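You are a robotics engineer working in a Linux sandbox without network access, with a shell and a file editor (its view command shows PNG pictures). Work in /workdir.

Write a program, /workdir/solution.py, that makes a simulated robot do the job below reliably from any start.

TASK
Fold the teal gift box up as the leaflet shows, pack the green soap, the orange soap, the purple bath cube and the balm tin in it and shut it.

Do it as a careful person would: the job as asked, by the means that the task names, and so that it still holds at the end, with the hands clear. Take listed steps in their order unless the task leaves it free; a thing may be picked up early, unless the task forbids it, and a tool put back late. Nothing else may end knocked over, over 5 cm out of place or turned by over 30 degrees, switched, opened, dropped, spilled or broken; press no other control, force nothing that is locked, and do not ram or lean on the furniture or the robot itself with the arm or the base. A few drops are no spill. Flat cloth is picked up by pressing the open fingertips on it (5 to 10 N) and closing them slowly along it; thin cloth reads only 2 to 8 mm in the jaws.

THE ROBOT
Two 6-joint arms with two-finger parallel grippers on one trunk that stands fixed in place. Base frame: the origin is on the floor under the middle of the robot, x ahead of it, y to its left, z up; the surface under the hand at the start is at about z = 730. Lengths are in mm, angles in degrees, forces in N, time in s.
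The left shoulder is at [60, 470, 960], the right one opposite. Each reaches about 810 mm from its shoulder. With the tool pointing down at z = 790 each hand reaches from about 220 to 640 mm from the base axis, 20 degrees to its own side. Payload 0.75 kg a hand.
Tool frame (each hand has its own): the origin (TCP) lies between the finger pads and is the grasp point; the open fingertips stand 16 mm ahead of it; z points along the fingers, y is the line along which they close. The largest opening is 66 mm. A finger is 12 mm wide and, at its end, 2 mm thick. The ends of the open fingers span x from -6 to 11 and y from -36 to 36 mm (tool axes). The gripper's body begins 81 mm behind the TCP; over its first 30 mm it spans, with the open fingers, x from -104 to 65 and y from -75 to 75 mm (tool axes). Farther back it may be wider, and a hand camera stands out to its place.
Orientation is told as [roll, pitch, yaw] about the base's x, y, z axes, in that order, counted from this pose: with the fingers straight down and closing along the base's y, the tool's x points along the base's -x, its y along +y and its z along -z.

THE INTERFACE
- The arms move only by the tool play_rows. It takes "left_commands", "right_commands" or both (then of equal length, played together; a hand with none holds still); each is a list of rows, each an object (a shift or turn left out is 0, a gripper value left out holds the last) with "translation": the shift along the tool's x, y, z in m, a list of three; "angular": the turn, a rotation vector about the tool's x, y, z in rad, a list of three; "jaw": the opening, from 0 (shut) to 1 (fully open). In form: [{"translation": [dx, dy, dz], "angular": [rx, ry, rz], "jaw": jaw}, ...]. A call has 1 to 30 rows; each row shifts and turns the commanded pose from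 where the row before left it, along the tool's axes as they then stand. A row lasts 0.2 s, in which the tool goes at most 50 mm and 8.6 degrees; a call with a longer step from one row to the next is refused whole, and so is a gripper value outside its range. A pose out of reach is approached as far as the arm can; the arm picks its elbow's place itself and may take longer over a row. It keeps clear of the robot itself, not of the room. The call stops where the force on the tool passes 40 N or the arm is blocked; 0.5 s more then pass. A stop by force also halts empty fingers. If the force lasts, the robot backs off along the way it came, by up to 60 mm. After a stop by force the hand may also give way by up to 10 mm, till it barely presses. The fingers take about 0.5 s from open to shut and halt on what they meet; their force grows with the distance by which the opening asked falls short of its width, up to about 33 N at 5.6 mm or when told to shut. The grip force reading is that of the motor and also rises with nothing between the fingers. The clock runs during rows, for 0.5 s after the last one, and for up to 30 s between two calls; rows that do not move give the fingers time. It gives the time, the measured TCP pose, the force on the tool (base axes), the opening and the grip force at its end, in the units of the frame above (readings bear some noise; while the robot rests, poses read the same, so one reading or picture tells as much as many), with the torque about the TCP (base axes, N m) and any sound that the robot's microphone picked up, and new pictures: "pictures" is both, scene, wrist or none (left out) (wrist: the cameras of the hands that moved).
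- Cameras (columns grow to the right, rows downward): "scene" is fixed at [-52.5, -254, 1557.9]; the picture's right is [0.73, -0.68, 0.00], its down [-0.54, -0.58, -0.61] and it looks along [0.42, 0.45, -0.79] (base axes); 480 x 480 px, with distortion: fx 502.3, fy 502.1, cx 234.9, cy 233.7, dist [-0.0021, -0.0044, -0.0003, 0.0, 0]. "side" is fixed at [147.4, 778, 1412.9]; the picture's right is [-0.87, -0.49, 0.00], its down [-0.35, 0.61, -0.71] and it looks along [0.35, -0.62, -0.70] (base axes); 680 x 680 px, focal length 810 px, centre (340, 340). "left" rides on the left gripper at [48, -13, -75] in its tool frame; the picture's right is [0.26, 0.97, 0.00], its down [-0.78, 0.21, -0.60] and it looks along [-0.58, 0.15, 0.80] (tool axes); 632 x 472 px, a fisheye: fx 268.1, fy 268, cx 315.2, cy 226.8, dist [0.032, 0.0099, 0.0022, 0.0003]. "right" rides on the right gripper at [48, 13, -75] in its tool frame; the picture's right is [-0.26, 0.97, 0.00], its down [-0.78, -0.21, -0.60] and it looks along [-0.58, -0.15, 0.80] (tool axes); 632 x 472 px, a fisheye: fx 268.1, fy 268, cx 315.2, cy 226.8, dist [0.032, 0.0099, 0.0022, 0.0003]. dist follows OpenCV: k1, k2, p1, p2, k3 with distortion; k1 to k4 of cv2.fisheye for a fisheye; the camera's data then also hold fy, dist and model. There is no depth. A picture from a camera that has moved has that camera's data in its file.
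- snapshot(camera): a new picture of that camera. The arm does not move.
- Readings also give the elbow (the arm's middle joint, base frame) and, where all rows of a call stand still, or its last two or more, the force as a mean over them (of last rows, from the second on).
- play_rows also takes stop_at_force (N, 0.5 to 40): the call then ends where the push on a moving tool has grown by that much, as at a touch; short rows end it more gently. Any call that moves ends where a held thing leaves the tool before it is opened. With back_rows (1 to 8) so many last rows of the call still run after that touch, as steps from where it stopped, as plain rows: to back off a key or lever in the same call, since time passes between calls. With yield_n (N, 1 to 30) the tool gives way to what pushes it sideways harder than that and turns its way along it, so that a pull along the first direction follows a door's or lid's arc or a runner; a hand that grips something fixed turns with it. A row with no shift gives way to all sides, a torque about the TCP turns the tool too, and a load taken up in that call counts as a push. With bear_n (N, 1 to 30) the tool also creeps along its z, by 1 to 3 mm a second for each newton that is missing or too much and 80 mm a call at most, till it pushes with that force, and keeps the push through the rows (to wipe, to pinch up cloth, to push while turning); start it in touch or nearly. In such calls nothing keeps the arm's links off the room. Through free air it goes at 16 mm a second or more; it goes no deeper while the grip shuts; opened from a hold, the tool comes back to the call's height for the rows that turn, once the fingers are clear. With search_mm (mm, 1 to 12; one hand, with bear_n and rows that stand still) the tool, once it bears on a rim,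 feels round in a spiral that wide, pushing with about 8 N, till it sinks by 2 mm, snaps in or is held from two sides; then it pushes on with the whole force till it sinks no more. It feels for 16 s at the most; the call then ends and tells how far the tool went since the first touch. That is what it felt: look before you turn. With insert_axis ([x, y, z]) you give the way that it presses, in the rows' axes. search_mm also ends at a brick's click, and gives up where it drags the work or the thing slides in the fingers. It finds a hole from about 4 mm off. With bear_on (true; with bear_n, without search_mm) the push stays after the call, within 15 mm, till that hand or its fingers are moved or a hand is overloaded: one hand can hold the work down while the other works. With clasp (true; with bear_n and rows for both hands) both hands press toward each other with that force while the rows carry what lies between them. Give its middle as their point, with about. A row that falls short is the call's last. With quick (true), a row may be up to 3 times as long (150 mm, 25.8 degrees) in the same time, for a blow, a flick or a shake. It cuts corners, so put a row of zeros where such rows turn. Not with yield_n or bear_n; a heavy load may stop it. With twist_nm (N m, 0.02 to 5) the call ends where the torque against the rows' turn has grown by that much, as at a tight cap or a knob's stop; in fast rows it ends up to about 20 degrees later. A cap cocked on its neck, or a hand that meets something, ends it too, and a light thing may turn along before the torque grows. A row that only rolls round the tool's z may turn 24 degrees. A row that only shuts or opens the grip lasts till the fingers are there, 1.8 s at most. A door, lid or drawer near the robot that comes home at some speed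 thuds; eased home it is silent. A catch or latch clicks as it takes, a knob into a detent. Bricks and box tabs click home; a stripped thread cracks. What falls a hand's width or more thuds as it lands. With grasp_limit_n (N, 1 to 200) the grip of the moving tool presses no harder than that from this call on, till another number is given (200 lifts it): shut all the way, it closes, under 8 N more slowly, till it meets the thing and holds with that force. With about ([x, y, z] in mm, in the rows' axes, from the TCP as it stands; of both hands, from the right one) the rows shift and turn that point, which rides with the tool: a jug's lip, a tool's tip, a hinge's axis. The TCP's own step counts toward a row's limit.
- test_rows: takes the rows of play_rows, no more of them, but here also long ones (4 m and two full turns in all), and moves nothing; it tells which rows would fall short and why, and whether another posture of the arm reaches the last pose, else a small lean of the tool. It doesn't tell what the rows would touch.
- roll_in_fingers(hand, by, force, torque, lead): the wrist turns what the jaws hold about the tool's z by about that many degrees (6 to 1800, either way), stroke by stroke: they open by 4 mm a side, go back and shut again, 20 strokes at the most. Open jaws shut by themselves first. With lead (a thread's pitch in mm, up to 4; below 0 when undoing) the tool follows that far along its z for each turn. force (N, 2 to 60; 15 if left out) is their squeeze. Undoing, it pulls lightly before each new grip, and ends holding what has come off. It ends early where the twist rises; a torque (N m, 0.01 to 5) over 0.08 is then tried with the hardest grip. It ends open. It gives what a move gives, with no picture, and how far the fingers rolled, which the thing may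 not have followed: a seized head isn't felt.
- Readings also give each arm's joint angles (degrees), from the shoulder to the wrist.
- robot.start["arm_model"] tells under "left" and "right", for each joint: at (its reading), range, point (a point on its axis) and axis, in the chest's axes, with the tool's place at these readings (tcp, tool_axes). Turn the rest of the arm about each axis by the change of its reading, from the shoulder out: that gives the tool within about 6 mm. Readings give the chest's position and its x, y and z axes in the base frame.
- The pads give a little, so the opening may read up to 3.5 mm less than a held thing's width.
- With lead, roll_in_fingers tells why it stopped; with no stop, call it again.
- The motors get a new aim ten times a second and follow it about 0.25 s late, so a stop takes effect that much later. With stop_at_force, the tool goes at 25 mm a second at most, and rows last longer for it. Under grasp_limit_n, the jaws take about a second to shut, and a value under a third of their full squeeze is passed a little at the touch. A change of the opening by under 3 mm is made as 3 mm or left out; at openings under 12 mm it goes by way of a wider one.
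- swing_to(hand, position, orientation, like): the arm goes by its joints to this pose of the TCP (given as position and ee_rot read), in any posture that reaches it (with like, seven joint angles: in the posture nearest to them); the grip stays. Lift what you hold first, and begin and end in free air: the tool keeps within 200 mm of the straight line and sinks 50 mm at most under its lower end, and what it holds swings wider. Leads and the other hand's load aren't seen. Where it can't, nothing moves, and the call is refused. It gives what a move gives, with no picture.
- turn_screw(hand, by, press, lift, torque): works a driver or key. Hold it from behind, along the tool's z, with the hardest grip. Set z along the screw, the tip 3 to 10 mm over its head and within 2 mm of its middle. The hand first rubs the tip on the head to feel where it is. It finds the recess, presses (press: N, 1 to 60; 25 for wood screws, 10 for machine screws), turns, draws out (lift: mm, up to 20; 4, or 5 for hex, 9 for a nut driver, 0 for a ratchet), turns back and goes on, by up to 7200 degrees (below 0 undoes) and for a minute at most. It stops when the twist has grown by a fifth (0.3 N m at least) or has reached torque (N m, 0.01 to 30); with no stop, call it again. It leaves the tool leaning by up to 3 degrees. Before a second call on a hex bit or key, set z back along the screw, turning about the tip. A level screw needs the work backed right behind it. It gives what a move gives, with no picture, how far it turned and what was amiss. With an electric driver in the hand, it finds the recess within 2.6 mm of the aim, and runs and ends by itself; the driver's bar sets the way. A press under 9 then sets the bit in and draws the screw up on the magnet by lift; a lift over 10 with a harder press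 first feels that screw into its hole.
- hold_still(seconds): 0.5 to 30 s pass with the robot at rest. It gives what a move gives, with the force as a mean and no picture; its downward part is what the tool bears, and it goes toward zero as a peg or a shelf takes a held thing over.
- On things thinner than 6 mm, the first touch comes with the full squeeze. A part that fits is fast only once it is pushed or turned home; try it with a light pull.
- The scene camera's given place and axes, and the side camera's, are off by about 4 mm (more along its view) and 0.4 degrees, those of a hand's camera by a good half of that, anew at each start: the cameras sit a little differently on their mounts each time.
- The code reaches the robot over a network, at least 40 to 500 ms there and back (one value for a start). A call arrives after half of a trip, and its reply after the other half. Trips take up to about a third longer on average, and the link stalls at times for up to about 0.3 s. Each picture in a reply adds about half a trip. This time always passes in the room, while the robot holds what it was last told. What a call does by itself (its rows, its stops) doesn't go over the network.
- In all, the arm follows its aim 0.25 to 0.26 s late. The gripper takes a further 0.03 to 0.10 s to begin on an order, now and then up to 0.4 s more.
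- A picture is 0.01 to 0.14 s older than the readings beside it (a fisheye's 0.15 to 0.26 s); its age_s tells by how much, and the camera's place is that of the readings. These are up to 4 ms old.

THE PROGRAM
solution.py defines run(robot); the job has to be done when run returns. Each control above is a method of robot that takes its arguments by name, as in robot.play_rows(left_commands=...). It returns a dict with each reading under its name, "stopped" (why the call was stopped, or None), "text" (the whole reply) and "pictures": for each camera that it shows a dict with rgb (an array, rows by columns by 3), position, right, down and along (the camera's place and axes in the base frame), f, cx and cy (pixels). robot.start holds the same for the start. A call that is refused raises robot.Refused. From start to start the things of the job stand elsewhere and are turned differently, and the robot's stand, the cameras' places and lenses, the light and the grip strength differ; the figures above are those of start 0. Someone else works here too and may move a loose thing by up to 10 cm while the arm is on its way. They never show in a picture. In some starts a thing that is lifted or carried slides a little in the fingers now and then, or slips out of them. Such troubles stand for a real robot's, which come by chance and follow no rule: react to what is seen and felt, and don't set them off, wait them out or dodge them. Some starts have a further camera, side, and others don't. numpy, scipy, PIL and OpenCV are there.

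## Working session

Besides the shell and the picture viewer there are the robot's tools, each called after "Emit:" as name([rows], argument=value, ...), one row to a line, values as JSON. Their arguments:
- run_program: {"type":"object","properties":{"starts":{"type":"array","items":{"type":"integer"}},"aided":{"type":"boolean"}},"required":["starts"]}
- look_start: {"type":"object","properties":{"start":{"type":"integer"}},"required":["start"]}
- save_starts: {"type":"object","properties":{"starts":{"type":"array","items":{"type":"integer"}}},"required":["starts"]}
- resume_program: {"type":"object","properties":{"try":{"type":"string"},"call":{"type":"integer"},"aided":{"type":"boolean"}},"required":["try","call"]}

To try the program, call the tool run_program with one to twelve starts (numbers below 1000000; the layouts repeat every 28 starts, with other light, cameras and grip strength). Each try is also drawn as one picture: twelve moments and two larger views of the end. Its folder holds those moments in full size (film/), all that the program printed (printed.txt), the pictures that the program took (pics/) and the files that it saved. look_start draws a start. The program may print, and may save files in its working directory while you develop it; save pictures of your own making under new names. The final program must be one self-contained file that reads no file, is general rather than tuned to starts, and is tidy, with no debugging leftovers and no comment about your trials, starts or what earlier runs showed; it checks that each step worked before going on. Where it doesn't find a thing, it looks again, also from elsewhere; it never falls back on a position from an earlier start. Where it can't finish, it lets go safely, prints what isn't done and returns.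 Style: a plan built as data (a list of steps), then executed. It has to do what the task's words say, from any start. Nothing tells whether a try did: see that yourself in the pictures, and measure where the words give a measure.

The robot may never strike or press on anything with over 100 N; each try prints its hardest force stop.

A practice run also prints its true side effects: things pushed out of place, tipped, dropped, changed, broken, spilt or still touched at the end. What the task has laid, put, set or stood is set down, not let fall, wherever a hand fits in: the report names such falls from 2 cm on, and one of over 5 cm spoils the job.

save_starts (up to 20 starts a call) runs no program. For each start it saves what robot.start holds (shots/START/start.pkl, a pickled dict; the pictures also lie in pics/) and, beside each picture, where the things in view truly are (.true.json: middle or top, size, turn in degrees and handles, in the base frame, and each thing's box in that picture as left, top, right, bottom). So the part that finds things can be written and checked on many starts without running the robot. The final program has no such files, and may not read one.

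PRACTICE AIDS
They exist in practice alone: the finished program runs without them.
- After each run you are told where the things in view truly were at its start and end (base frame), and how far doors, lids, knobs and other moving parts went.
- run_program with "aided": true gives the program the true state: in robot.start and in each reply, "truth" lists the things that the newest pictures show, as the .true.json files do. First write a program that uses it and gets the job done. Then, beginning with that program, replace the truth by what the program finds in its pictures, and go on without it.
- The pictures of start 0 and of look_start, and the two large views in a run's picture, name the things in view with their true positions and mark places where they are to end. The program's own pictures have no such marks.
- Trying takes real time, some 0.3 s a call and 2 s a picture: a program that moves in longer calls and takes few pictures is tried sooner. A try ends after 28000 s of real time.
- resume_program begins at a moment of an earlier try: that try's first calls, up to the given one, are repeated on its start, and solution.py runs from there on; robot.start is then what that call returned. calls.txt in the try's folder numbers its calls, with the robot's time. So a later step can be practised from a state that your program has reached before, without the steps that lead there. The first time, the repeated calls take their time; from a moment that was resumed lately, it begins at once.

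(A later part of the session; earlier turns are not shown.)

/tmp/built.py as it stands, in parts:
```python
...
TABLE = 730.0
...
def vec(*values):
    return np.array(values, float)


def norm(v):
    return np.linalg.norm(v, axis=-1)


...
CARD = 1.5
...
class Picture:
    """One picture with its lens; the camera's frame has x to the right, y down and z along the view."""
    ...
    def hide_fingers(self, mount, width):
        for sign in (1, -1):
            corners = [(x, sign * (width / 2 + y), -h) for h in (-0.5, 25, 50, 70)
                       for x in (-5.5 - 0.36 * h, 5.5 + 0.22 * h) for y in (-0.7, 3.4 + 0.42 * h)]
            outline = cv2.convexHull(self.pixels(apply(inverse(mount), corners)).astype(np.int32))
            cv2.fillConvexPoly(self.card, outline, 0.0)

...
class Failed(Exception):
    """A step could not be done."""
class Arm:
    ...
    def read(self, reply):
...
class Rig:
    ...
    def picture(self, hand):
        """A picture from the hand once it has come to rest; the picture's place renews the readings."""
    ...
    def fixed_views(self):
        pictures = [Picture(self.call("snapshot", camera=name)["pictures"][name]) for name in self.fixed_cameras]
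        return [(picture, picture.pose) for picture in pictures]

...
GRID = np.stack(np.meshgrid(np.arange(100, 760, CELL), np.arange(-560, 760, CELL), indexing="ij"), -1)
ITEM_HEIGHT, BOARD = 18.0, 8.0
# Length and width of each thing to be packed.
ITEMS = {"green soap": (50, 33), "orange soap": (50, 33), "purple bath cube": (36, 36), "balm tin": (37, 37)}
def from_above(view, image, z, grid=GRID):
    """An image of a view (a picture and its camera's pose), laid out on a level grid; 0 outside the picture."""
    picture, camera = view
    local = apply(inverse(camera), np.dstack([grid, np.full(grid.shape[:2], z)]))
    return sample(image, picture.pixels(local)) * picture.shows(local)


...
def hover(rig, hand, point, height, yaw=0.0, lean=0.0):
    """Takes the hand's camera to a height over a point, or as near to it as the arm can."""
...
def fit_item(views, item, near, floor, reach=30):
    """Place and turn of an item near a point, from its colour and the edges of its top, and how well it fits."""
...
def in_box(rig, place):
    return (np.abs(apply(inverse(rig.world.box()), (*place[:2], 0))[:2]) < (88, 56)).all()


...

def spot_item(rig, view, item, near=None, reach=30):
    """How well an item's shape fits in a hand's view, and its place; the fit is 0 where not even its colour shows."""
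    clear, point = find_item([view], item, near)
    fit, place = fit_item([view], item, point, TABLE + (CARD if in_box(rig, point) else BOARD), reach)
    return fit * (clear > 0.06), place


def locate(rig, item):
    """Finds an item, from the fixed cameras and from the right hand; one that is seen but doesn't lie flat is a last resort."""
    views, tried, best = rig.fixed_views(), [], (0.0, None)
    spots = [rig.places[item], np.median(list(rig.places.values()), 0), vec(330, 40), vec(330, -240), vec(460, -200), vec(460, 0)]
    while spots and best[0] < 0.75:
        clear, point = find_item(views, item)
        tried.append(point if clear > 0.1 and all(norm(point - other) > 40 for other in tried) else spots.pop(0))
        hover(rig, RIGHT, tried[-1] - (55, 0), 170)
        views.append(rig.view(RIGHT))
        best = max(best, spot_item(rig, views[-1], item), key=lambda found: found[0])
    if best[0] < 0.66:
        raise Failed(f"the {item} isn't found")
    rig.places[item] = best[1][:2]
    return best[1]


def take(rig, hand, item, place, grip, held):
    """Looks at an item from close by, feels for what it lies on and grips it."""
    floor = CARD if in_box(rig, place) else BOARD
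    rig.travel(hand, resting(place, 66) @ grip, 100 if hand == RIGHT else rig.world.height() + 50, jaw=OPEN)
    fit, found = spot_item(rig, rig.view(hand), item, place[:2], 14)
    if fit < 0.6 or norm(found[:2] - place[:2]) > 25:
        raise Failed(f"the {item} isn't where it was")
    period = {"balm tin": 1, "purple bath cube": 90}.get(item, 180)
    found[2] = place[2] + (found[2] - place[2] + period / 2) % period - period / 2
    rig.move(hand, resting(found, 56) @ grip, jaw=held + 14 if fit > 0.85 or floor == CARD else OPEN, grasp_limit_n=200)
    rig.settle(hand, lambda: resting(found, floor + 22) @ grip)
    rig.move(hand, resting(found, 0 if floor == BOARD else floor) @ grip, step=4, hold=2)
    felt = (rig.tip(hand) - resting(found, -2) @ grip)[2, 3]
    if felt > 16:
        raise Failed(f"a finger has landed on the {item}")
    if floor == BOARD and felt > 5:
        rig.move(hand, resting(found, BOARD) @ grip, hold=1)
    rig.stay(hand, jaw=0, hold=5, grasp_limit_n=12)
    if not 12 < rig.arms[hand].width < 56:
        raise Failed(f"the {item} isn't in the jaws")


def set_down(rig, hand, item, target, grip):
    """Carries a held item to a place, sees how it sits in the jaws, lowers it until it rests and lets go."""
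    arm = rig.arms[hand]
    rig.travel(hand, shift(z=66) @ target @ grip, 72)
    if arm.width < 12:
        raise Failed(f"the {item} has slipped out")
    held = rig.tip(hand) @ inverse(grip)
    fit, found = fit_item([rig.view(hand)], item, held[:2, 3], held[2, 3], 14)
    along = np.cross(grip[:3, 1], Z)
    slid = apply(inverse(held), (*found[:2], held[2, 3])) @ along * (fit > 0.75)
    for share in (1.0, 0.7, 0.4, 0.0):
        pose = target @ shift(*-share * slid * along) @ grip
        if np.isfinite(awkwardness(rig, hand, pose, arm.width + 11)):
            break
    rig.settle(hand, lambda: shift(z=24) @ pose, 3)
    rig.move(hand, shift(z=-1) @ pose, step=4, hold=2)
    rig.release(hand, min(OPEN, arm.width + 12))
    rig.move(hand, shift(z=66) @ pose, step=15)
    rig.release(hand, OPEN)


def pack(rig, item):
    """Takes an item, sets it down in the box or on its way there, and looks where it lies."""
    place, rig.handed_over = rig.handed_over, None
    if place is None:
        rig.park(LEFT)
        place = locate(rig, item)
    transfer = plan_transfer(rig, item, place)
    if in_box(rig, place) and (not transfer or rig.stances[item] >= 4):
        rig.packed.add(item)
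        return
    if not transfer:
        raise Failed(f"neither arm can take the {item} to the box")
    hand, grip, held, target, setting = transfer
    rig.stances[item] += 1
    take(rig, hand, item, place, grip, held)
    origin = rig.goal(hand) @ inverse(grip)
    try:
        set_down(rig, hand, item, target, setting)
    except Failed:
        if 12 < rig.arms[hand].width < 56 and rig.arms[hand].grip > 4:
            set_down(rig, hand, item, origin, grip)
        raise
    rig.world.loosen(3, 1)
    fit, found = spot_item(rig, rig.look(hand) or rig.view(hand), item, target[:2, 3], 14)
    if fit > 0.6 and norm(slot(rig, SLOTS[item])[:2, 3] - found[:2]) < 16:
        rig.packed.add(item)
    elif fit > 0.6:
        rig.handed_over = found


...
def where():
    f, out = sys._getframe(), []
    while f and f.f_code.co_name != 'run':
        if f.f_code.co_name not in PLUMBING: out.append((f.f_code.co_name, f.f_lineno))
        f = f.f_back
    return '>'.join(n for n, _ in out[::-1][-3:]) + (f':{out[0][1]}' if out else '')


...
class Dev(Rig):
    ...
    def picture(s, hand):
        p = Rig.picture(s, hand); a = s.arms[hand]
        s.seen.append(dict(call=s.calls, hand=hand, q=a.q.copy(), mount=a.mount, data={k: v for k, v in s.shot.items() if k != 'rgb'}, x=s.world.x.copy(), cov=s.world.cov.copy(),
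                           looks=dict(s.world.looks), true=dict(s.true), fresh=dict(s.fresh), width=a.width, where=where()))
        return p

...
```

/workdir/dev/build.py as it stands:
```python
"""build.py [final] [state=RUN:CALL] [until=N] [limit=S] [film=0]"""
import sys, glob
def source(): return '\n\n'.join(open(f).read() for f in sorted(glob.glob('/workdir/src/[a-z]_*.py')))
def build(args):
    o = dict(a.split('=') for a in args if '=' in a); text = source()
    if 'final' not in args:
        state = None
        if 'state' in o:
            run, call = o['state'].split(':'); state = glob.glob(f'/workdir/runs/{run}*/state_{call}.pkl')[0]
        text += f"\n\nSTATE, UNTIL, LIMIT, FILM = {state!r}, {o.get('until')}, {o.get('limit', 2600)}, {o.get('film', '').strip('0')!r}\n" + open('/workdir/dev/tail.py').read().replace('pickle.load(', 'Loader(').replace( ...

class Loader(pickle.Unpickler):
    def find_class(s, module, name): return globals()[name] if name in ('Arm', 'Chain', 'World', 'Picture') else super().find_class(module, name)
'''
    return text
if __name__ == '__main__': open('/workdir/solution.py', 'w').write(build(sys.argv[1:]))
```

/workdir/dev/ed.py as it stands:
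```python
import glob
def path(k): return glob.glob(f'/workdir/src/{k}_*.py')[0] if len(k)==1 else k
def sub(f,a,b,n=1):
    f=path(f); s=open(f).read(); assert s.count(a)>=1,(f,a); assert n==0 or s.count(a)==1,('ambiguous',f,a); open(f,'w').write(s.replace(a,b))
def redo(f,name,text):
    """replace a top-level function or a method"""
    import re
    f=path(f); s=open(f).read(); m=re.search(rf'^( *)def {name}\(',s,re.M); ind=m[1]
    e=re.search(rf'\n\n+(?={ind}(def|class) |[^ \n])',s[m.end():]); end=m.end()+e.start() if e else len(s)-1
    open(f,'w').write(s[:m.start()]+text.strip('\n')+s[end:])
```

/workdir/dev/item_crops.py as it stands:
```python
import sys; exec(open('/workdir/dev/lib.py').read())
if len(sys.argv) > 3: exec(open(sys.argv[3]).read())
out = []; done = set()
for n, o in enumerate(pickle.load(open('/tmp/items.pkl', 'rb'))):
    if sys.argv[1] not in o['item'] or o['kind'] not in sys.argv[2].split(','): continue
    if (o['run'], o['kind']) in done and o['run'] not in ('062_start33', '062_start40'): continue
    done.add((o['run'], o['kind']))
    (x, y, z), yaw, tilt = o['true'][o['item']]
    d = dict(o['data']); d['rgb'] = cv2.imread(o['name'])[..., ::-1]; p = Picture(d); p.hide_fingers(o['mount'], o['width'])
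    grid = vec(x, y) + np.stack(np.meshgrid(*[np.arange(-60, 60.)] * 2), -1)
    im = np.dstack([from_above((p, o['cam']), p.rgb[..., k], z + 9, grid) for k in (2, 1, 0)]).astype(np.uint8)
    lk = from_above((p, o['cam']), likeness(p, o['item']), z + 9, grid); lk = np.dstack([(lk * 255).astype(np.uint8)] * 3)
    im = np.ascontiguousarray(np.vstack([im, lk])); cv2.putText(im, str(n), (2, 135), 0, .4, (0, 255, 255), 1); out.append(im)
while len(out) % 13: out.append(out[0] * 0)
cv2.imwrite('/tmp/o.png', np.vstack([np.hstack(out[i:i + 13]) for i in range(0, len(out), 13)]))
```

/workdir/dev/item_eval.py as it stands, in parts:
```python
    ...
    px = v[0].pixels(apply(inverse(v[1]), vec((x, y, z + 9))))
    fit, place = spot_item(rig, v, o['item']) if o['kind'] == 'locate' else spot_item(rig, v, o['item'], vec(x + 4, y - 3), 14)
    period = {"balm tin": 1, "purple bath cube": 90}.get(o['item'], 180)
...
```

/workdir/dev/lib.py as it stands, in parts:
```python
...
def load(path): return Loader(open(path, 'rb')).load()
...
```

View /tmp/o.png

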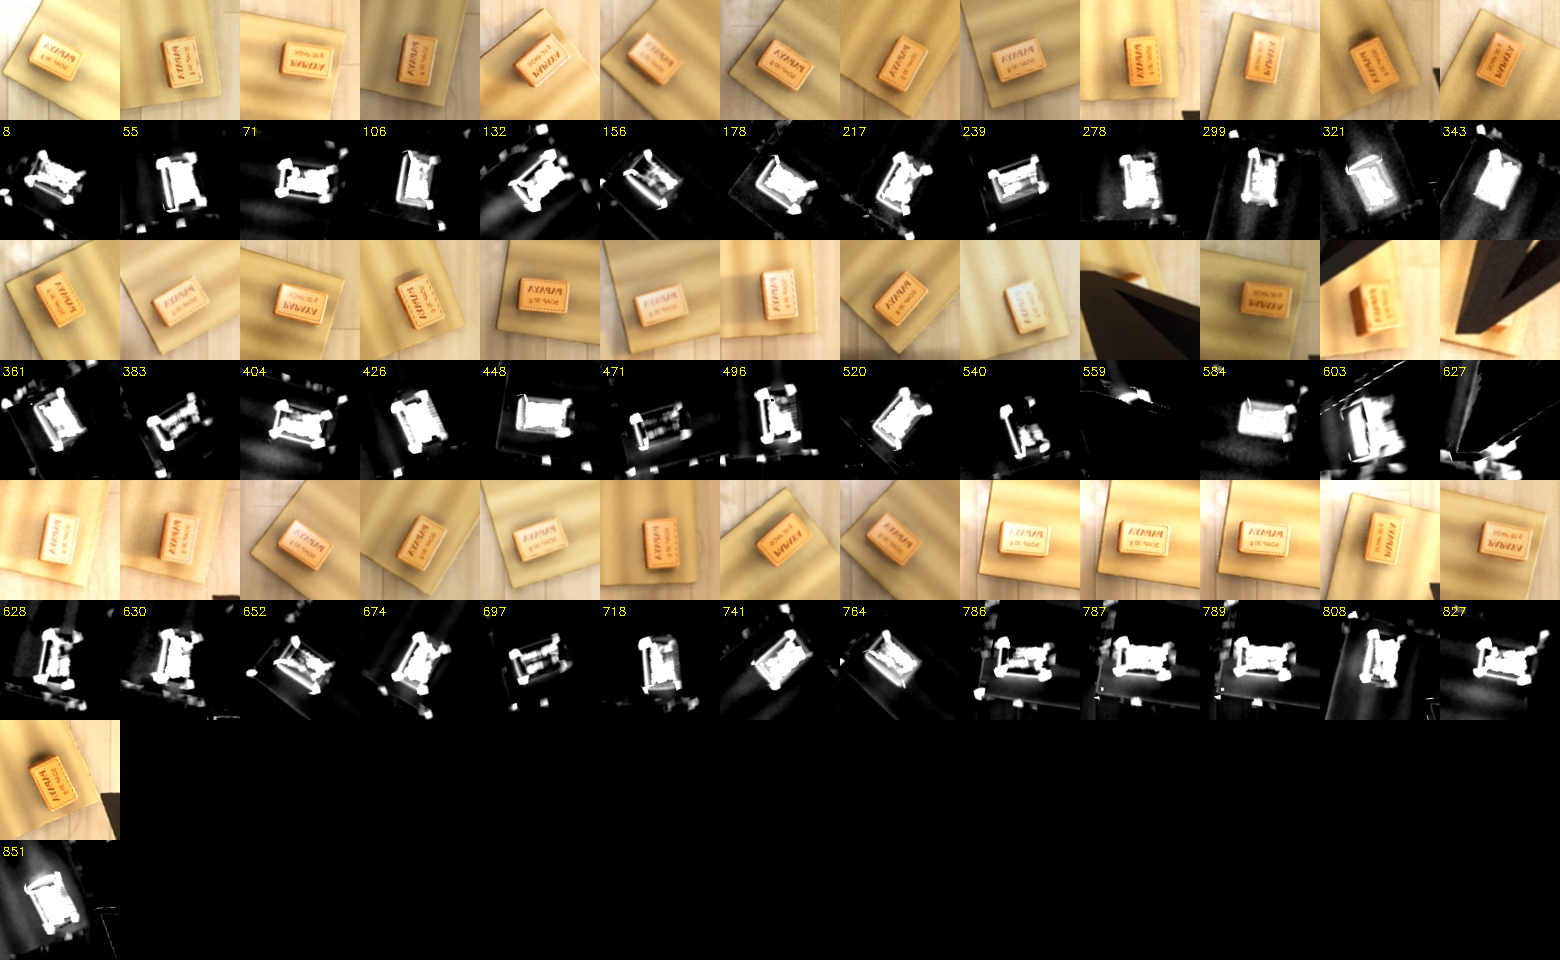

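```bash
cd /workdir; cat > /tmp/p3.py <<'E'
import os
A, B, C, D = map(float, os.environ.get('P', '0.02,0.02,5,0.35').split(','))
def likeness(picture, item):
    smooth = cv2.GaussianBlur(picture.rgb, (0, 0), 0.8)
    red, green, blue = np.moveaxis(smooth / (smooth.sum(2, keepdims=True) + 30), 2, 0)
    wood = (picture.card < -0.9) & (red > blue + 0.05)
    ruddy = red - green - (np.median((red - green)[wood]) if wood.sum() > 2000 else 0.05)
    warm = cv2.erode(((red > green - 0.01) & (smooth[..., 0] > 130)).astype(np.uint8), np.ones((11, 11), np.uint8))
    warm = warm * (cv2.blur(green - blue, (15, 15)) > 0.035) * picture.fisheye
    ink = warm * ((np.sqrt(cv2.cornerMinEigenVal(np.log(smooth[..., 2] + 20), 9).clip(0)) - A) / B).clip(0, 1)
    ink = 4 * (cv2.GaussianBlur(ink, (0, 0), C) - D)
    colour = {
        "green soap": np.minimum(green - red + 0.01, 1.5 * (red - blue)) / 0.09,
        "orange soap": np.maximum(np.minimum(ruddy - 0.025, 2 * (green - blue) - 0.14) / 0.1 * (smooth[..., 0] > 70), ink),
        "purple bath cube": np.minimum(blue - green - 0.01, 5 * (red - green + 0.02)) / 0.09,
        "balm tin": (ruddy - 3 * np.maximum(green - blue, 0) - 0.02) / 0.15,
    }[item]
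    return np.clip(colour, 0, 1).astype(np.float32)

def find_item(views, item, near=None, within=40):
    total = 0
    for view in views:
        colour = from_above(view, likeness(view[0], item), TABLE + BOARD + ITEM_HEIGHT / 2)
        contrast = cv2.GaussianBlur(colour, (0, 0), 3.0) - cv2.GaussianBlur(colour, (0, 0), 8.0)
        total = total + contrast - 0.5 * cv2.GaussianBlur(colour, (0, 0), 14.0)
    if near is None: near, within = views[0][1][:2, 3] + (55, 0), 140
    total = total * ((GRID[..., 0] > 215) & (norm(GRID) < 700) if near is None else norm(GRID - near) < within)
    return total.max(), GRID.reshape(-1, 2)[total.argmax()]
E
python3 dev/item_crops.py orange take /tmp/p3.py; for P in 0.02,0.02,5,0.35 0.016,0.014,6,0.45; do echo $P; P=$P OMP_NUM_THREADS=1 python3 dev/item_eval.py orange locate,take,pack: /tmp/p3.py | grep -v 053_start6 | head -30 > /tmp/r_$P.txt & done; wait; cat /tmp/r_0.0*
```

```text
0.02,0.02,5,0.35
0.016,0.014,6,0.45
locate 57 right 53 fits [1.04, 1.2, 1.39, 1.5, 1.89] err [4.1 7.8]
   wrong 0.00 112 -87 9 042_start19 634 locate orange soap [509.  67.]
   wrong 0.00 258 17 603 062_start31 576 locate orange soap [269. 263.]
   wrong 0.71 122 80 559 061_start30 543 locate orange soap [424. 203.]
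   wrong 1.04 46 -46 627 062_start33 604 locate orange soap [223. 230.]
take 75 right 65 fits [1.12, 1.18, 1.35, 1.48, 1.83] err [5.4 8.4]
   wrong 1.00 16 1 541 061_start29 582 take orange soap [322. 116.]
   wrong 1.03 17 -4 629 062_start33 609 take orange soap [344. 311.]
   wrong 1.18 4 -84 788 062_start40 647 take orange soap [360.  96.]
pack: 72 right 59 fits [0.0, 0.0, 1.39, 1.59, 1.89] err [5.8 9.6]
   wrong 0.70 18 2 633 062_start33 636 pack: orange soap [310. 127.]
   wrong 0.88 15 -2 811 062_start41 645 pack: orange soap [316. 102.]
   wrong 0.92 14 1 587 061_start32 635 pack: orange soap [309.  96.]
   wrong 1.08 15 5 324 054_start16 705 pack: orange soap [288.  95.]
locate 57 right 53 fits [0.94, 1.13, 1.37, 1.5, 1.94] err [3.6 7.2]
   wrong 0.00 112 -87 9 042_start19 634 locate orange soap [509.  67.]
   wrong 0.00 237 11 603 062_start31 576 locate orange soap [269. 263.]
   wrong 0.58 119 74 559 061_start30 543 locate orange soap [424. 203.]
   wrong 1.05 40 -85 627 062_start33 604 locate orange soap [223. 230.]
take 75 right 65 fits [1.13, 1.16, 1.35, 1.47, 1.85] err [5.1 8. ]
   wrong 0.98 16 1 541 061_start29 582 take orange soap [322. 116.]
   wrong 1.06 17 -4 629 062_start33 609 take orange soap [344. 311.]
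   wrong 1.19 4 -84 788 062_start40 647 take orange soap [360.  96.]
pack: 72 right 58 fits [0.0, 0.0, 1.38, 1.53, 1.92] err [6.  9.3]
   wrong 0.00 13 -1 451 061_start23 603 pack: orange soap [318. 106.]
   wrong 0.70 18 2 633 062_start33 636 pack: orange soap [310. 127.]
   wrong 0.88 15 -2 811 062_start41 645 pack: orange soap [316. 102.]
   wrong 0.92 14 1 587 061_start32 635 pack: orange soap [309.  96.]
   wrong 1.06 15 5 324 054_start16 705 pack: orange soap [288.  95.]
```

View /tmp/o.png

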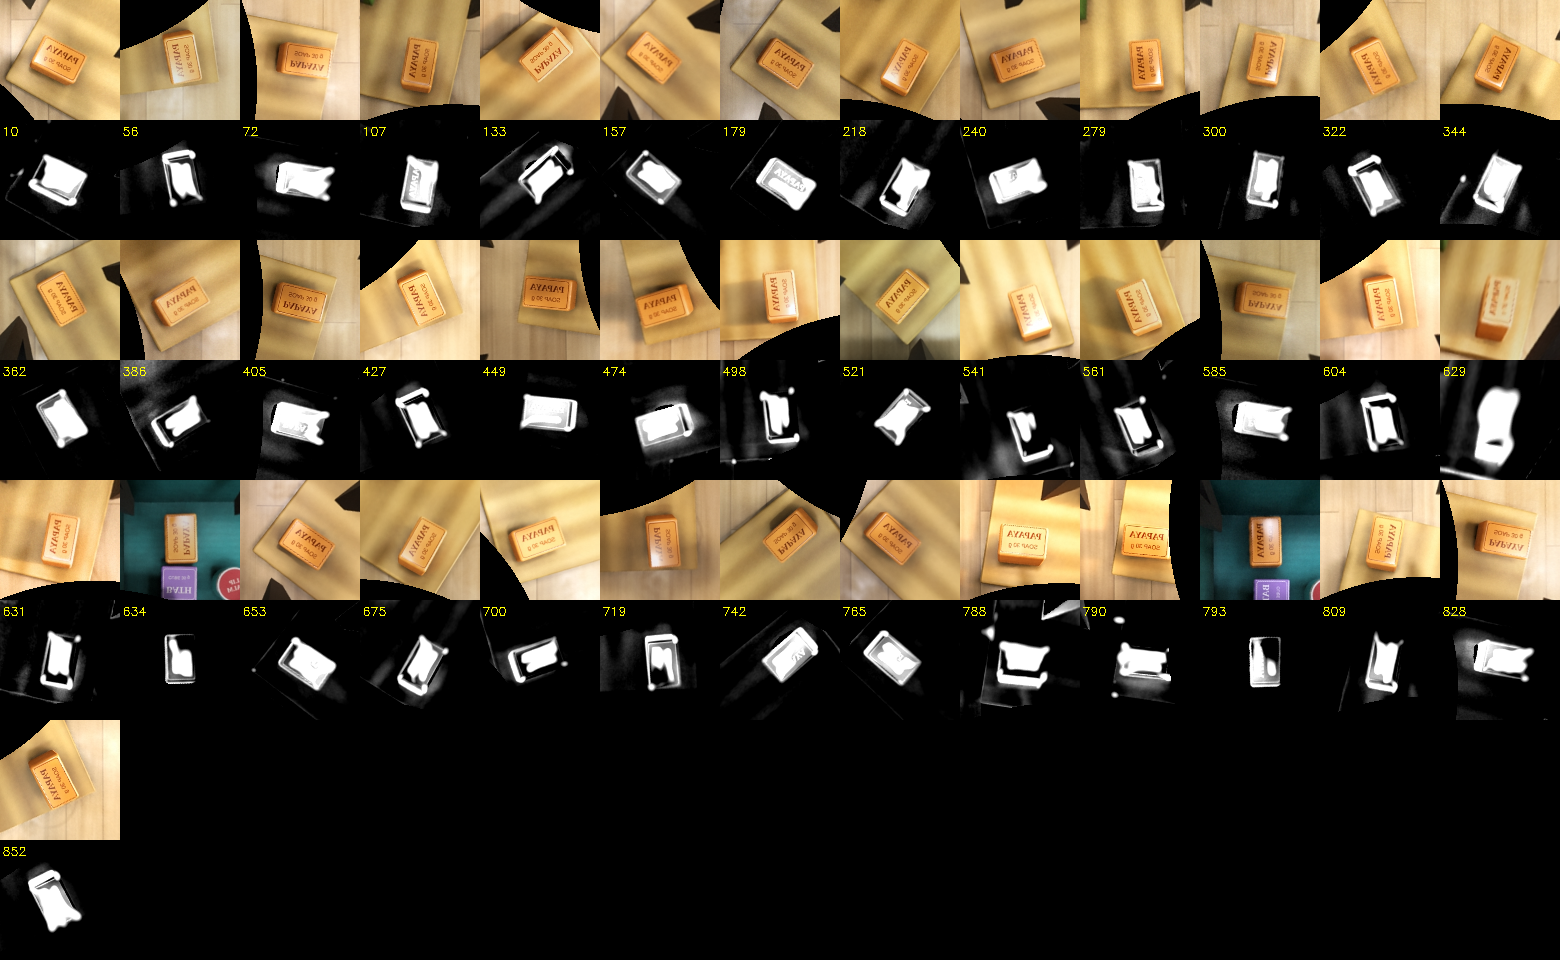

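```bash
cd /workdir; python3 - <<'E'
exec(open('dev/ed.py').read())
sub('f', '''ITEM_HEIGHT, BOARD = 18.0, 8.0
''', '''WITHIN_REACH = (GRID[..., 0] > 215) & (norm(GRID) < 700)
ITEM_HEIGHT, BOARD = 18.0, 8.0
''')
redo('f', 'likeness', '''
def lettering(smooth):
    """Where a bright, warm surface bears fine print; this still shows where glare washes the colour out."""
    red, green, blue = np.moveaxis(smooth, 2, 0)
    bright = cv2.erode(((red > 0.97 * green) & (red > 130)).astype(np.uint8), np.ones((11, 11), np.uint8))
    warm = cv2.blur((green - blue) / (smooth.sum(2) + 30), (15, 15)) > 0.035
    marks = np.sqrt(cv2.cornerMinEigenVal(np.log(blue + 20), 9).clip(0))
    return 4 * (cv2.GaussianBlur(bright * warm * (marks / 0.02 - 1).clip(0, 1), (0, 0), 5) - 0.35)


def likeness(picture, item):
    """How much each pixel has of an item's looks; reds count by what they have beyond the table's wood."""
    smooth = cv2.GaussianBlur(picture.rgb, (0, 0), 0.8)
    red, green, blue = np.moveaxis(smooth / (smooth.sum(2, keepdims=True) + 30), 2, 0)
    wood = (picture.card < -0.9) & (red > blue + 0.05)
    ruddy = red - green - (np.median((red - green)[wood]) if wood.sum() > 2000 else 0.05)
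    colour = {
        "green soap": np.minimum(green - red + 0.01, 1.5 * (red - blue)) / 0.09,
        "orange soap": np.minimum(ruddy - 0.025, 2 * (green - blue) - 0.14) / 0.1 * (smooth[..., 0] > 70),
        "purple bath cube": np.minimum(blue - green - 0.01, 5 * (red - green + 0.02)) / 0.09,
        "balm tin": (ruddy - 3 * np.maximum(green - blue, 0) - 0.02) / 0.15,
    }[item]
    if item == "orange soap" and picture.fisheye:
        colour = np.maximum(colour, lettering(smooth))
    return np.clip(colour, 0, 1).astype(np.float32)
''')
redo('f', 'find_item', '''
def find_item(views, item, area=WITHIN_REACH):
    """How clearly an item stands out at its likeliest place in an area of the grid, and that place."""
    total = 0
    for picture, camera in views:
        colour = from_above((picture, camera), likeness(picture, item), TABLE + BOARD + ITEM_HEIGHT / 2)
        narrow, wide, widest = (cv2.GaussianBlur(colour, (0, 0), cells) for cells in (3, 8, 14))
        total = total + (narrow - wide - 0.5 * widest) * (norm(GRID - camera[:2, 3]) < 230 if picture.fisheye else 1)
    total = np.where(area, total, -1)
    return total.max(), GRID.reshape(-1, 2)[total.argmax()]
''')
redo('i', 'spot_item', '''
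def spot_item(rig, view, item, near, reach=14):
    """How well an item's shape fits near a point in a hand's view, and its place; the fit is 0 where nothing looks like it."""
    clear, point = find_item([view], item, norm(GRID - near) < 40)
    fit, place = fit_item([view], item, point, TABLE + (CARD if in_box(rig, point) else BOARD), reach)
    return fit * (clear > 0.06), place
''')
redo('i', 'locate', '''
def locate(rig, item):
    """Looks for an item from right above one likely place after another; one that doesn't lie flat is a last resort."""
    views, unseen, best = rig.fixed_views(), WITHIN_REACH, (0.0, None)
    spots = [rig.places[item], np.median(list(rig.places.values()), 0), vec(330, 40), vec(330, -240), vec(460, -200), vec(460, 0)]
    while spots and best[0] < 0.9:
        clear, point = find_item(views, item, unseen)
        if clear < 0.1 or len(views) % 3 == 0 and not unseen is WITHIN_REACH:
            point = spots.pop(0)
        unseen = unseen & (norm(GRID - point) > 40)
        hover(rig, RIGHT, point - (55, 0), 170)
        views.append(rig.view(RIGHT))
        best = max(best, spot_item(rig, views[-1], item, point, 24), key=lambda found: found[0])
    if best[0] < 0.66:
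        raise Failed(f"the {item} isn't found")
    rig.places[item] = best[1][:2]
    return best[1]
''')
sub('i', 'item, place[:2], 14)', 'item, place[:2])')
sub('i', 'item, target[:2, 3], 14)', 'item, target[:2, 3])')
E
cat > /tmp/fx.py <<'E'
"""fixed views at the time of packing: does the first candidate hit?"""
import sys, json; exec(open('/workdir/dev/lib.py').read())
res = {i: [] for i in ITEMS}
for o in pickle.load(open('/tmp/items.pkl', 'rb')):
    if o['kind'] != 'locate' or (o['run'], o['item']) in [r[0] for r in res[o['item']]]: continue
    n = int(o['name'].split('/')[-1].split('_')[0]); views = []
    for f in glob.glob(f"/workdir/runs/{o['run']}/pics/*.json"):
        m = int(f.split('/')[-1].split('_')[0])
        if n - 2 <= m < n and f.endswith(('scene.json', 'side.json')):
            d = json.load(open(f)); d['rgb'] = cv2.imread(f[:-4] + 'png')[..., ::-1]; p = Picture(d); views.append((p, p.pose))
    if not views: continue
    area = WITHIN_REACH; t = o['true'][o['item']][0][:2]; out = []
    for k in range(4):
        c, pt = find_item(views, o['item'], area); out.append((round(float(c), 2), int(norm(pt - t)))); area = area & (norm(GRID - pt) > 40)
        if norm(pt - t) < 30: break
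    res[o['item']].append(((o['run'], o['item']), len(views), out))
for i, r in res.items():
    print(i, len(r), 'first hit clear', np.percentile([x[2][0][0] for x in r if len(x[2]) == 1], (0, 10, 50)).round(2).tolist())
    for x in r:
        if len(x[2]) > 1 or x[2][0][0] < .1: print('   ', x[0][0], x[1], x[2])
E
python3 /tmp/fx.py
```

```text
green soap 34 first hit clear [0.21, 0.39, 0.52]
    043_start4 1 [(0.03, 276), (0.03, 349), (0.02, 407), (0.02, 316)]
    053_start11 1 [(0.05, 486), (0.04, 446), (0.03, 62), (0.02, 47)]
    054_start21 1 [(0.08, 264), (0.07, 336), (0.06, 267), (0.05, 334)]
    062_start31 1 [(0.1, 484), (0.09, 310), (0.09, 356), (0.06, 414)]
    062_start33 1 [(0.05, 200), (0.04, 226), (0.04, 194), (0.03, 341)]
orange soap 36 first hit clear [0.12, 0.23, 0.31]
    043_start4 1 [(0.06, 596), (0.06, 137), (0.03, 145), (0.03, 563)]
    053_start10 1 [(0.1, 34), (0.05, 20)]
    061_start22 1 [(0.22, 37), (0.11, 483), (0.08, 19)]
    061_start29 1 [(0.4, 30), (0.09, 28)]
    061_start30 1 [(0.11, 30), (0.1, 145), (0.06, 89), (0.05, 125)]
    062_start31 1 [(0.07, 410), (0.06, 92), (0.04, 135), (0.03, 372)]
    062_start33 1 [(0.12, 497), (0.09, 433), (0.08, 91), (0.07, 55)]
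purple bath cube 37 first hit clear [0.0, 0.27, 0.48]
    043_start4 1 [(0.01, 81), (0.0, 354), (0.0, 320), (0.0, 71)]
    043_start5 1 [(0.39, 31), (0.0, 453), (0.0, 412), (0.0, 371)]
    053_start11 1 [(0.02, 30), (0.01, 323), (0.01, 233), (0.0, 346)]
    062_start33 1 [(0.0, 26)]
    062_start36 1 [(0.09, 312), (0.05, 64), (0.04, 154), (0.01, 82)]
balm tin 38 first hit clear [0.11, 0.23, 0.36]
    043_start25 1 [(0.01, 141), (0.0, 516), (0.0, 477), (0.0, 438)]
    043_start4 1 [(0.0, 408), (0.0, 374), (0.0, 342), (0.0, 313)]
    053_start11 1 [(0.0, 310), (0.0, 165), (0.0, 284), (0.0, 286)]
    054_start21 1 [(0.02, 143), (0.0, 377), (0.0, 338), (0.0, 299)]
    061_start27 1 [(0.19, 131), (0.01, 184), (0.0, 332), (0.0, 396)]
    062_start36 1 [(0.0, 693), (0.0, 518), (0.0, 480), (0.0, 442)]
    062_start41 1 [(0.07, 118), (0.0, 544), (0.0, 501), (0.0, 458)]
```

```bash
cd /workdir; python3 - <<'E'
exec(open('dev/ed.py').read())
sub('i', '''    while spots and best[0] < 0.9:
        clear, point = find_item(views, item, unseen)
        if clear < 0.1 or len(views) % 3 == 0 and not unseen is WITHIN_REACH:
            point = spots.pop(0)
''', '''    while best[0] < 0.9 and spots and len(views) < 16:
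        clear, point = find_item(views, item, unseen)
        point = point if clear > 0.1 else spots.pop(0)
''')
s = open('dev/item_eval.py').read()
s = s.replace("spot_item(rig, v, o['item']) if", "spot_item(rig, v, o['item'], o['cam'][:2, 3] + (55, 0), 24) if")
open('dev/item_eval.py', 'w').write(s)
E
(for i in orange tin; do echo $i; OMP_NUM_THREADS=1 python3 dev/item_eval.py $i locate,take,pack: | grep -v 053_start6; done > /tmp/a.txt &
for i in green purple; do echo $i; OMP_NUM_THREADS=1 python3 dev/item_eval.py $i locate,take,pack: | grep -v 043_start4; done > /tmp/b.txt; wait); cat /tmp/a.txt /tmp/b.txt
```

```text
orange
locate 57 right 50 fits [0.0, 1.12, 1.36, 1.49, 1.94] err [4.1 7.2]
   wrong 0.00 79 1 477 061_start26 733 locate orange soap [407.  72.]
   wrong 0.00 80 -89 745 062_start38 590 locate orange soap [440.  74.]
   wrong 0.00 117 3 9 042_start19 634 locate orange soap [509.  67.]
   wrong 0.00 188 80 627 062_start33 604 locate orange soap [223. 230.]
   wrong 0.00 236 8 603 062_start31 576 locate orange soap [269. 263.]
   wrong 0.71 154 -49 559 061_start30 543 locate orange soap [424. 203.]
   wrong 1.57 12 -4 452 061_start23 607 locate orange soap [408.  86.]
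take 75 right 65 fits [1.13, 1.16, 1.35, 1.47, 1.85] err [5.1 8. ]
   wrong 0.98 16 1 541 061_start29 582 take orange soap [322. 116.]
   wrong 1.06 17 -4 629 062_start33 609 take orange soap [344. 311.]
   wrong 1.19 4 -84 788 062_start40 647 take orange soap [360.  96.]
pack: 72 right 58 fits [0.0, 0.0, 1.38, 1.53, 1.92] err [6.  9.3]
   wrong 0.00 13 -1 451 061_start23 603 pack: orange soap [318. 106.]
   wrong 0.70 18 2 633 062_start33 636 pack: orange soap [310. 127.]
   wrong 0.88 15 -2 811 062_start41 645 pack: orange soap [316. 102.]
   wrong 0.92 14 1 587 061_start32 635 pack: orange soap [309.  96.]
   wrong 1.06 15 5 324 054_start16 705 pack: orange soap [288.  95.]
tin
locate 47 right 46 fits [1.61, 1.62, 1.74, 1.78, 1.87] err [4.4 8. ]
   wrong 0.00 118 0 485 061_start27 599 locate balm tin [234. 208.]
take 71 right 71 fits [1.48, 1.58, 1.7, 1.77, 1.95] err [5.  8.5]
pack: 68 right 67 fits [1.52, 1.82, 1.85, 1.91, 1.95] err [5.  9.2]
   wrong 1.94 13 0 23 043_start13 820 pack: balm tin [296. 128.]
green
locate 62 right 35 fits [1.27, 1.38, 1.56, 1.65, 1.96] err [4.1 7.7]
   wrong 0.00 126 -48 163 053_start11 660 locate green soap [441.  34.]
   wrong 0.00 165 3 612 062_start31 615 locate green soap [210.  91.]
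   wrong 0.00 186 -82 115 043_start5 806 locate green soap [433. -28.]
   wrong 0.00 228 -90 611 062_start31 613 locate green soap [186. 243.]
   wrong 0.00 228 -87 610 062_start31 611 locate green soap [188. 243.]
   wrong 0.00 341 11 116 043_start5 808 locate green soap [603.  29.]
take 38 right 37 fits [1.35, 1.44, 1.6, 1.68, 1.83] err [5.  8.6]
   wrong 1.74 12 1 660 062_start34 648 take green soap [298.  78.]
pack: 31 right 31 fits [1.14, 1.18, 1.41, 1.51, 1.98] err [4.2 9.2]
purple
locate 39 right 38 fits [1.31, 1.43, 1.66, 1.79, 1.91] err [4.7 8.5]
   wrong 0.00 116 -38 152 053_start11 604 locate purple bath cube [210.  93.]
take 40 right 40 fits [1.1, 1.42, 1.76, 1.86, 1.95] err [4.1 9. ]
pack: 38 right 38 fits [1.03, 1.65, 1.91, 1.93, 1.98] err [4.2 7.5]
```

```bash
cd /workdir; cat > /tmp/inbox.py <<'E'
import sys; exec(open('/workdir/dev/lib.py').read())
if len(sys.argv) > 1: exec(open(sys.argv[1]).read())
out = []
for n, o in enumerate(pickle.load(open('/tmp/items.pkl', 'rb'))):
    if 'orange' not in o['item'] or o['kind'] == 'set_down' or o['run'] == '053_start6': continue
    (x, y, z), yaw, tilt = o['true'][o['item']]
    if z > 744: continue
    d = dict(o['data']); d['rgb'] = cv2.imread(o['name'])[..., ::-1]; p = Picture(d); p.hide_fingers(o['mount'], o['width'])
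    clear, point = find_item([(p, o['cam'])], o['item'], norm(GRID - (x, y)) < 40)
    grid = vec(x, y) + np.stack(np.meshgrid(*[np.arange(-60, 60.)] * 2), -1)
    im = np.dstack([from_above((p, o['cam']), p.rgb[..., k], z + 9, grid) for k in (2, 1, 0)]).astype(np.uint8)
    lk = from_above((p, o['cam']), likeness(p, o['item']), z + 9, grid); lk = np.dstack([(lk * 255).astype(np.uint8)] * 3)
    col = np.median(im[50:70, 50:70].reshape(-1, 3), 0)[::-1]
    im = np.ascontiguousarray(np.vstack([im, lk])); cv2.putText(im, f'{n} {clear:.2f}', (2, 135), 0, .4, (0, 255, 255), 1); out.append((clear, n, im, col))
out.sort(key=lambda e: e[:2]); print([(round(float(c), 2), col.astype(int).tolist()) for c, n, im, col in out[:13]]); out = [e[2] for e in out[:26]]
cv2.imwrite('/tmp/o.png', np.vstack([np.hstack(out[i:i + 13]) for i in range(0, len(out), 13)]))
E
python3 /tmp/inbox.py
```

```text
[(0.04, [254, 254, 254]), (0.04, [252, 250, 245]), (0.04, [252, 214, 182]), (0.04, [254, 252, 246]), (0.05, [238, 241, 241]), (0.06, [254, 244, 242]), (0.06, [254, 252, 241]), (0.07, [254, 254, 253]), (0.07, [239, 211, 195]), (0.07, [254, 253, 252]), (0.07, [247, 236, 238]), (0.08, [210, 196, 191]), (0.08, [211, 187, 164])]
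```

View /tmp/o.png

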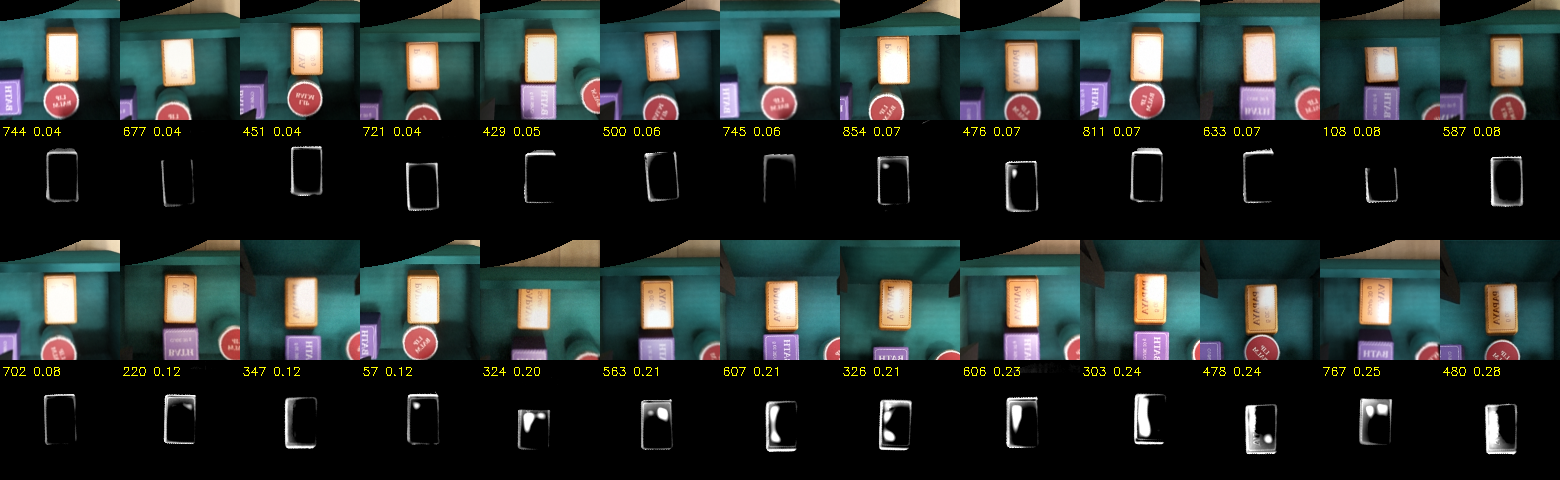

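```bash
cd /workdir; python3 - <<'E'
exec(open('dev/ed.py').read())
sub('f', '''    if item == "orange soap" and picture.fisheye:
        colour = np.maximum(colour, lettering(smooth))
''', '''    if item == "orange soap" and picture.fisheye:
        on_card = cv2.morphologyEx(picture.card, cv2.MORPH_CLOSE, np.ones((85, 85), np.uint8)) > 0.5
        glare = cv2.dilate(colour, np.ones((51, 51), np.uint8)) * on_card * (smooth[..., 0] > 170) * (green > blue - 0.02)
        colour = np.maximum.reduce([colour, lettering(smooth), glare * (red - green < 0.12)])
''')
E
python3 /tmp/inbox.py; OMP_NUM_THREADS=1 python3 dev/item_eval.py orange locate,take,pack: | grep -v 053_start6
```

```text
[(0.3, [252, 250, 245]), (0.34, [254, 252, 241]), (0.37, [231, 191, 145]), (0.37, [254, 254, 254]), (0.39, [254, 253, 249]), (0.39, [247, 236, 238]), (0.41, [238, 241, 241]), (0.41, [248, 248, 240]), (0.41, [254, 244, 242]), (0.42, [227, 187, 152]), (0.43, [254, 253, 252]), (0.43, [254, 254, 253]), (0.44, [200, 137, 72])]
locate 57 right 50 fits [0.0, 1.01, 1.35, 1.49, 1.96] err [4.1 7.2]
   wrong 0.00 79 1 477 061_start26 733 locate orange soap [407.  72.]
   wrong 0.00 80 -89 745 062_start38 590 locate orange soap [440.  74.]
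   wrong 0.00 117 3 9 042_start19 634 locate orange soap [509.  67.]
   wrong 0.00 188 80 627 062_start33 604 locate orange soap [223. 230.]
   wrong 0.00 236 8 603 062_start31 576 locate orange soap [269. 263.]
   wrong 0.71 154 -49 559 061_start30 543 locate orange soap [424. 203.]
   wrong 1.56 12 -4 452 061_start23 607 locate orange soap [408.  86.]
take 75 right 65 fits [1.13, 1.18, 1.4, 1.52, 1.96] err [5.4 7.9]
   wrong 0.98 16 1 541 061_start29 582 take orange soap [322. 116.]
   wrong 1.06 17 -4 629 062_start33 609 take orange soap [344. 311.]
   wrong 1.19 4 -84 788 062_start40 647 take orange soap [360.  96.]
pack: 72 right 62 fits [1.49, 1.5, 1.75, 1.9, 1.97] err [5.6 8.2]
   wrong 1.50 14 2 324 054_start16 705 pack: orange soap [288.  95.]
```

View /tmp/o.png

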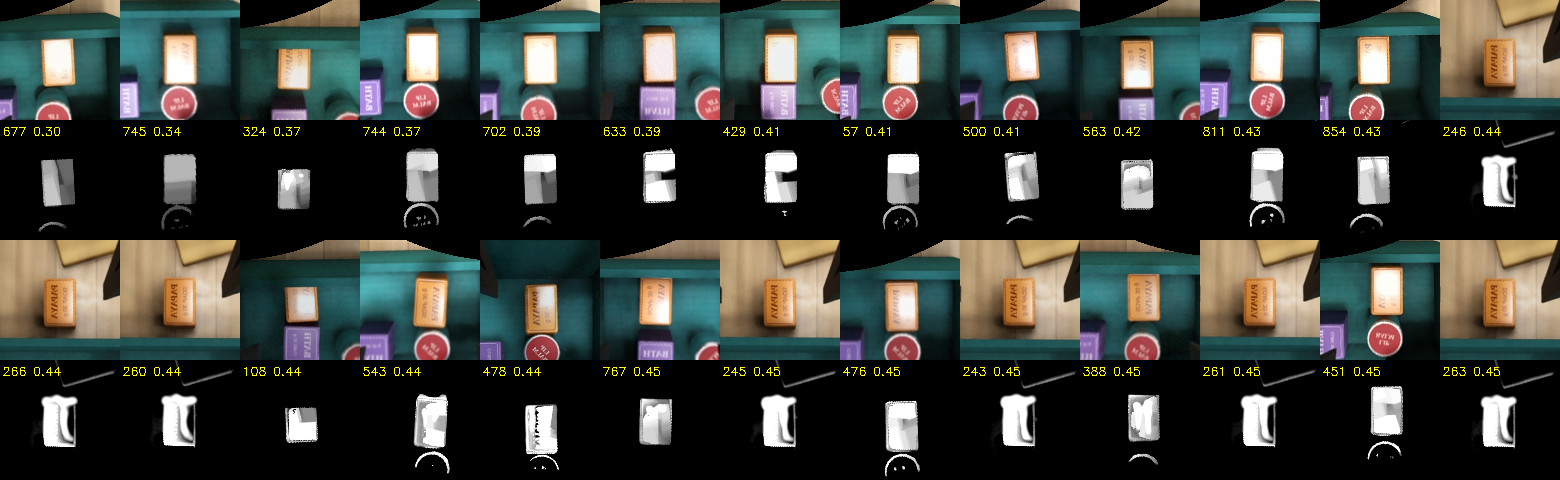

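```bash
cd /workdir; python3 - <<'E'
exec(open('dev/ed.py').read())
redo('f', 'lettering', '''
def washed_out(picture, smooth, colour):
    """Where a warm colour is lost in glare: told by fine print on it, or by a pale patch on the card that it rims."""
    def square(size):
        return np.ones((size, size), np.uint8)

    red, green, blue = np.moveaxis(smooth, 2, 0)
    bright = cv2.erode(((red > 0.97 * green) & (red > 130)).astype(np.uint8), square(11))
    warm = cv2.blur((green - blue) / (smooth.sum(2) + 30), (15, 15)) > 0.035
    marks = np.sqrt(cv2.cornerMinEigenVal(np.log(blue + 20), 9).clip(0))
    lettering = 4 * (cv2.GaussianBlur(bright * warm * (marks / 0.02 - 1).clip(0, 1), (0, 0), 5) - 0.35)
    on_card = cv2.morphologyEx(picture.card, cv2.MORPH_CLOSE, square(85)) > 0.5
    pale = (red > 170) & (green > 0.94 * blue) & (green > 0.7 * red)
    return np.maximum(lettering, cv2.dilate(colour, square(51)) * on_card * pale)
''')
sub('f', '''        on_card = cv2.morphologyEx(picture.card, cv2.MORPH_CLOSE, np.ones((85, 85), np.uint8)) > 0.5
        glare = cv2.dilate(colour, np.ones((51, 51), np.uint8)) * on_card * (smooth[..., 0] > 170) * (green > blue - 0.02)
        colour = np.maximum.reduce([colour, lettering(smooth), glare * (red - green < 0.12)])
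''', '''        colour = np.maximum(colour, washed_out(picture, smooth, colour))
''')
E
cat > /tmp/held.py <<'E'
import sys; exec(open('/workdir/dev/lib.py').read())
rows = []
for n, o in enumerate(pickle.load(open('/tmp/items.pkl', 'rb'))):
    if 'orange' not in o['item'] or o['kind'] != 'set_down' or o['run'] == '053_start6': continue
    (x, y, z), yaw, tilt = o['true'][o['item']]
    d = dict(o['data']); d['rgb'] = cv2.imread(o['name'])[..., ::-1]; p = Picture(d); p.hide_fingers(o['mount'], o['width'])
    new = fit_item([(p, o['cam'])], o['item'], vec(x, y), z - 9, 14); p.fisheye_ = 1
    keep = washed_out; washed_out = lambda a, b, c: c; old = fit_item([(p, o['cam'])], o['item'], vec(x, y), z - 9, 14); washed_out = keep
    rows.append((old[0], new[0], norm(old[1][:2] - (x, y)), norm(new[1][:2] - (x, y)), norm(old[1][:2] - new[1][:2])))
np.set_printoptions(precision=2); print(np.percentile(rows, (0, 10, 50, 90, 100), axis=0))
E
python3 /tmp/held.py;  OMP_NUM_THREADS=1 python3 dev/item_eval.py orange locate,take,pack: | grep -v "053_start6\|wrong 0.00"
```

```text
[[ 1.1   1.08  1.    1.    0.  ]
 [ 1.24  1.37  2.    2.24  0.  ]
 [ 1.57  1.6   5.    5.    0.  ]
 [ 1.74  1.75  9.43  9.06  1.  ]
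 [ 1.86  1.9  13.42 13.42  3.61]]
locate 57 right 50 fits [0.0, 1.01, 1.35, 1.49, 1.98] err [4.1 7.2]
   wrong 0.71 154 -49 559 061_start30 543 locate orange soap [424. 203.]
   wrong 1.59 12 -4 452 061_start23 607 locate orange soap [408.  86.]
take 75 right 65 fits [1.13, 1.18, 1.4, 1.52, 1.98] err [5.  7.9]
   wrong 0.98 16 1 541 061_start29 582 take orange soap [322. 116.]
   wrong 1.06 17 -4 629 062_start33 609 take orange soap [344. 311.]
   wrong 1.19 4 -84 788 062_start40 647 take orange soap [360.  96.]
pack: 72 right 62 fits [1.49, 1.5, 1.77, 1.9, 1.99] err [5.6 7.8]
   wrong 1.51 14 2 324 054_start16 705 pack: orange soap [288.  95.]
```

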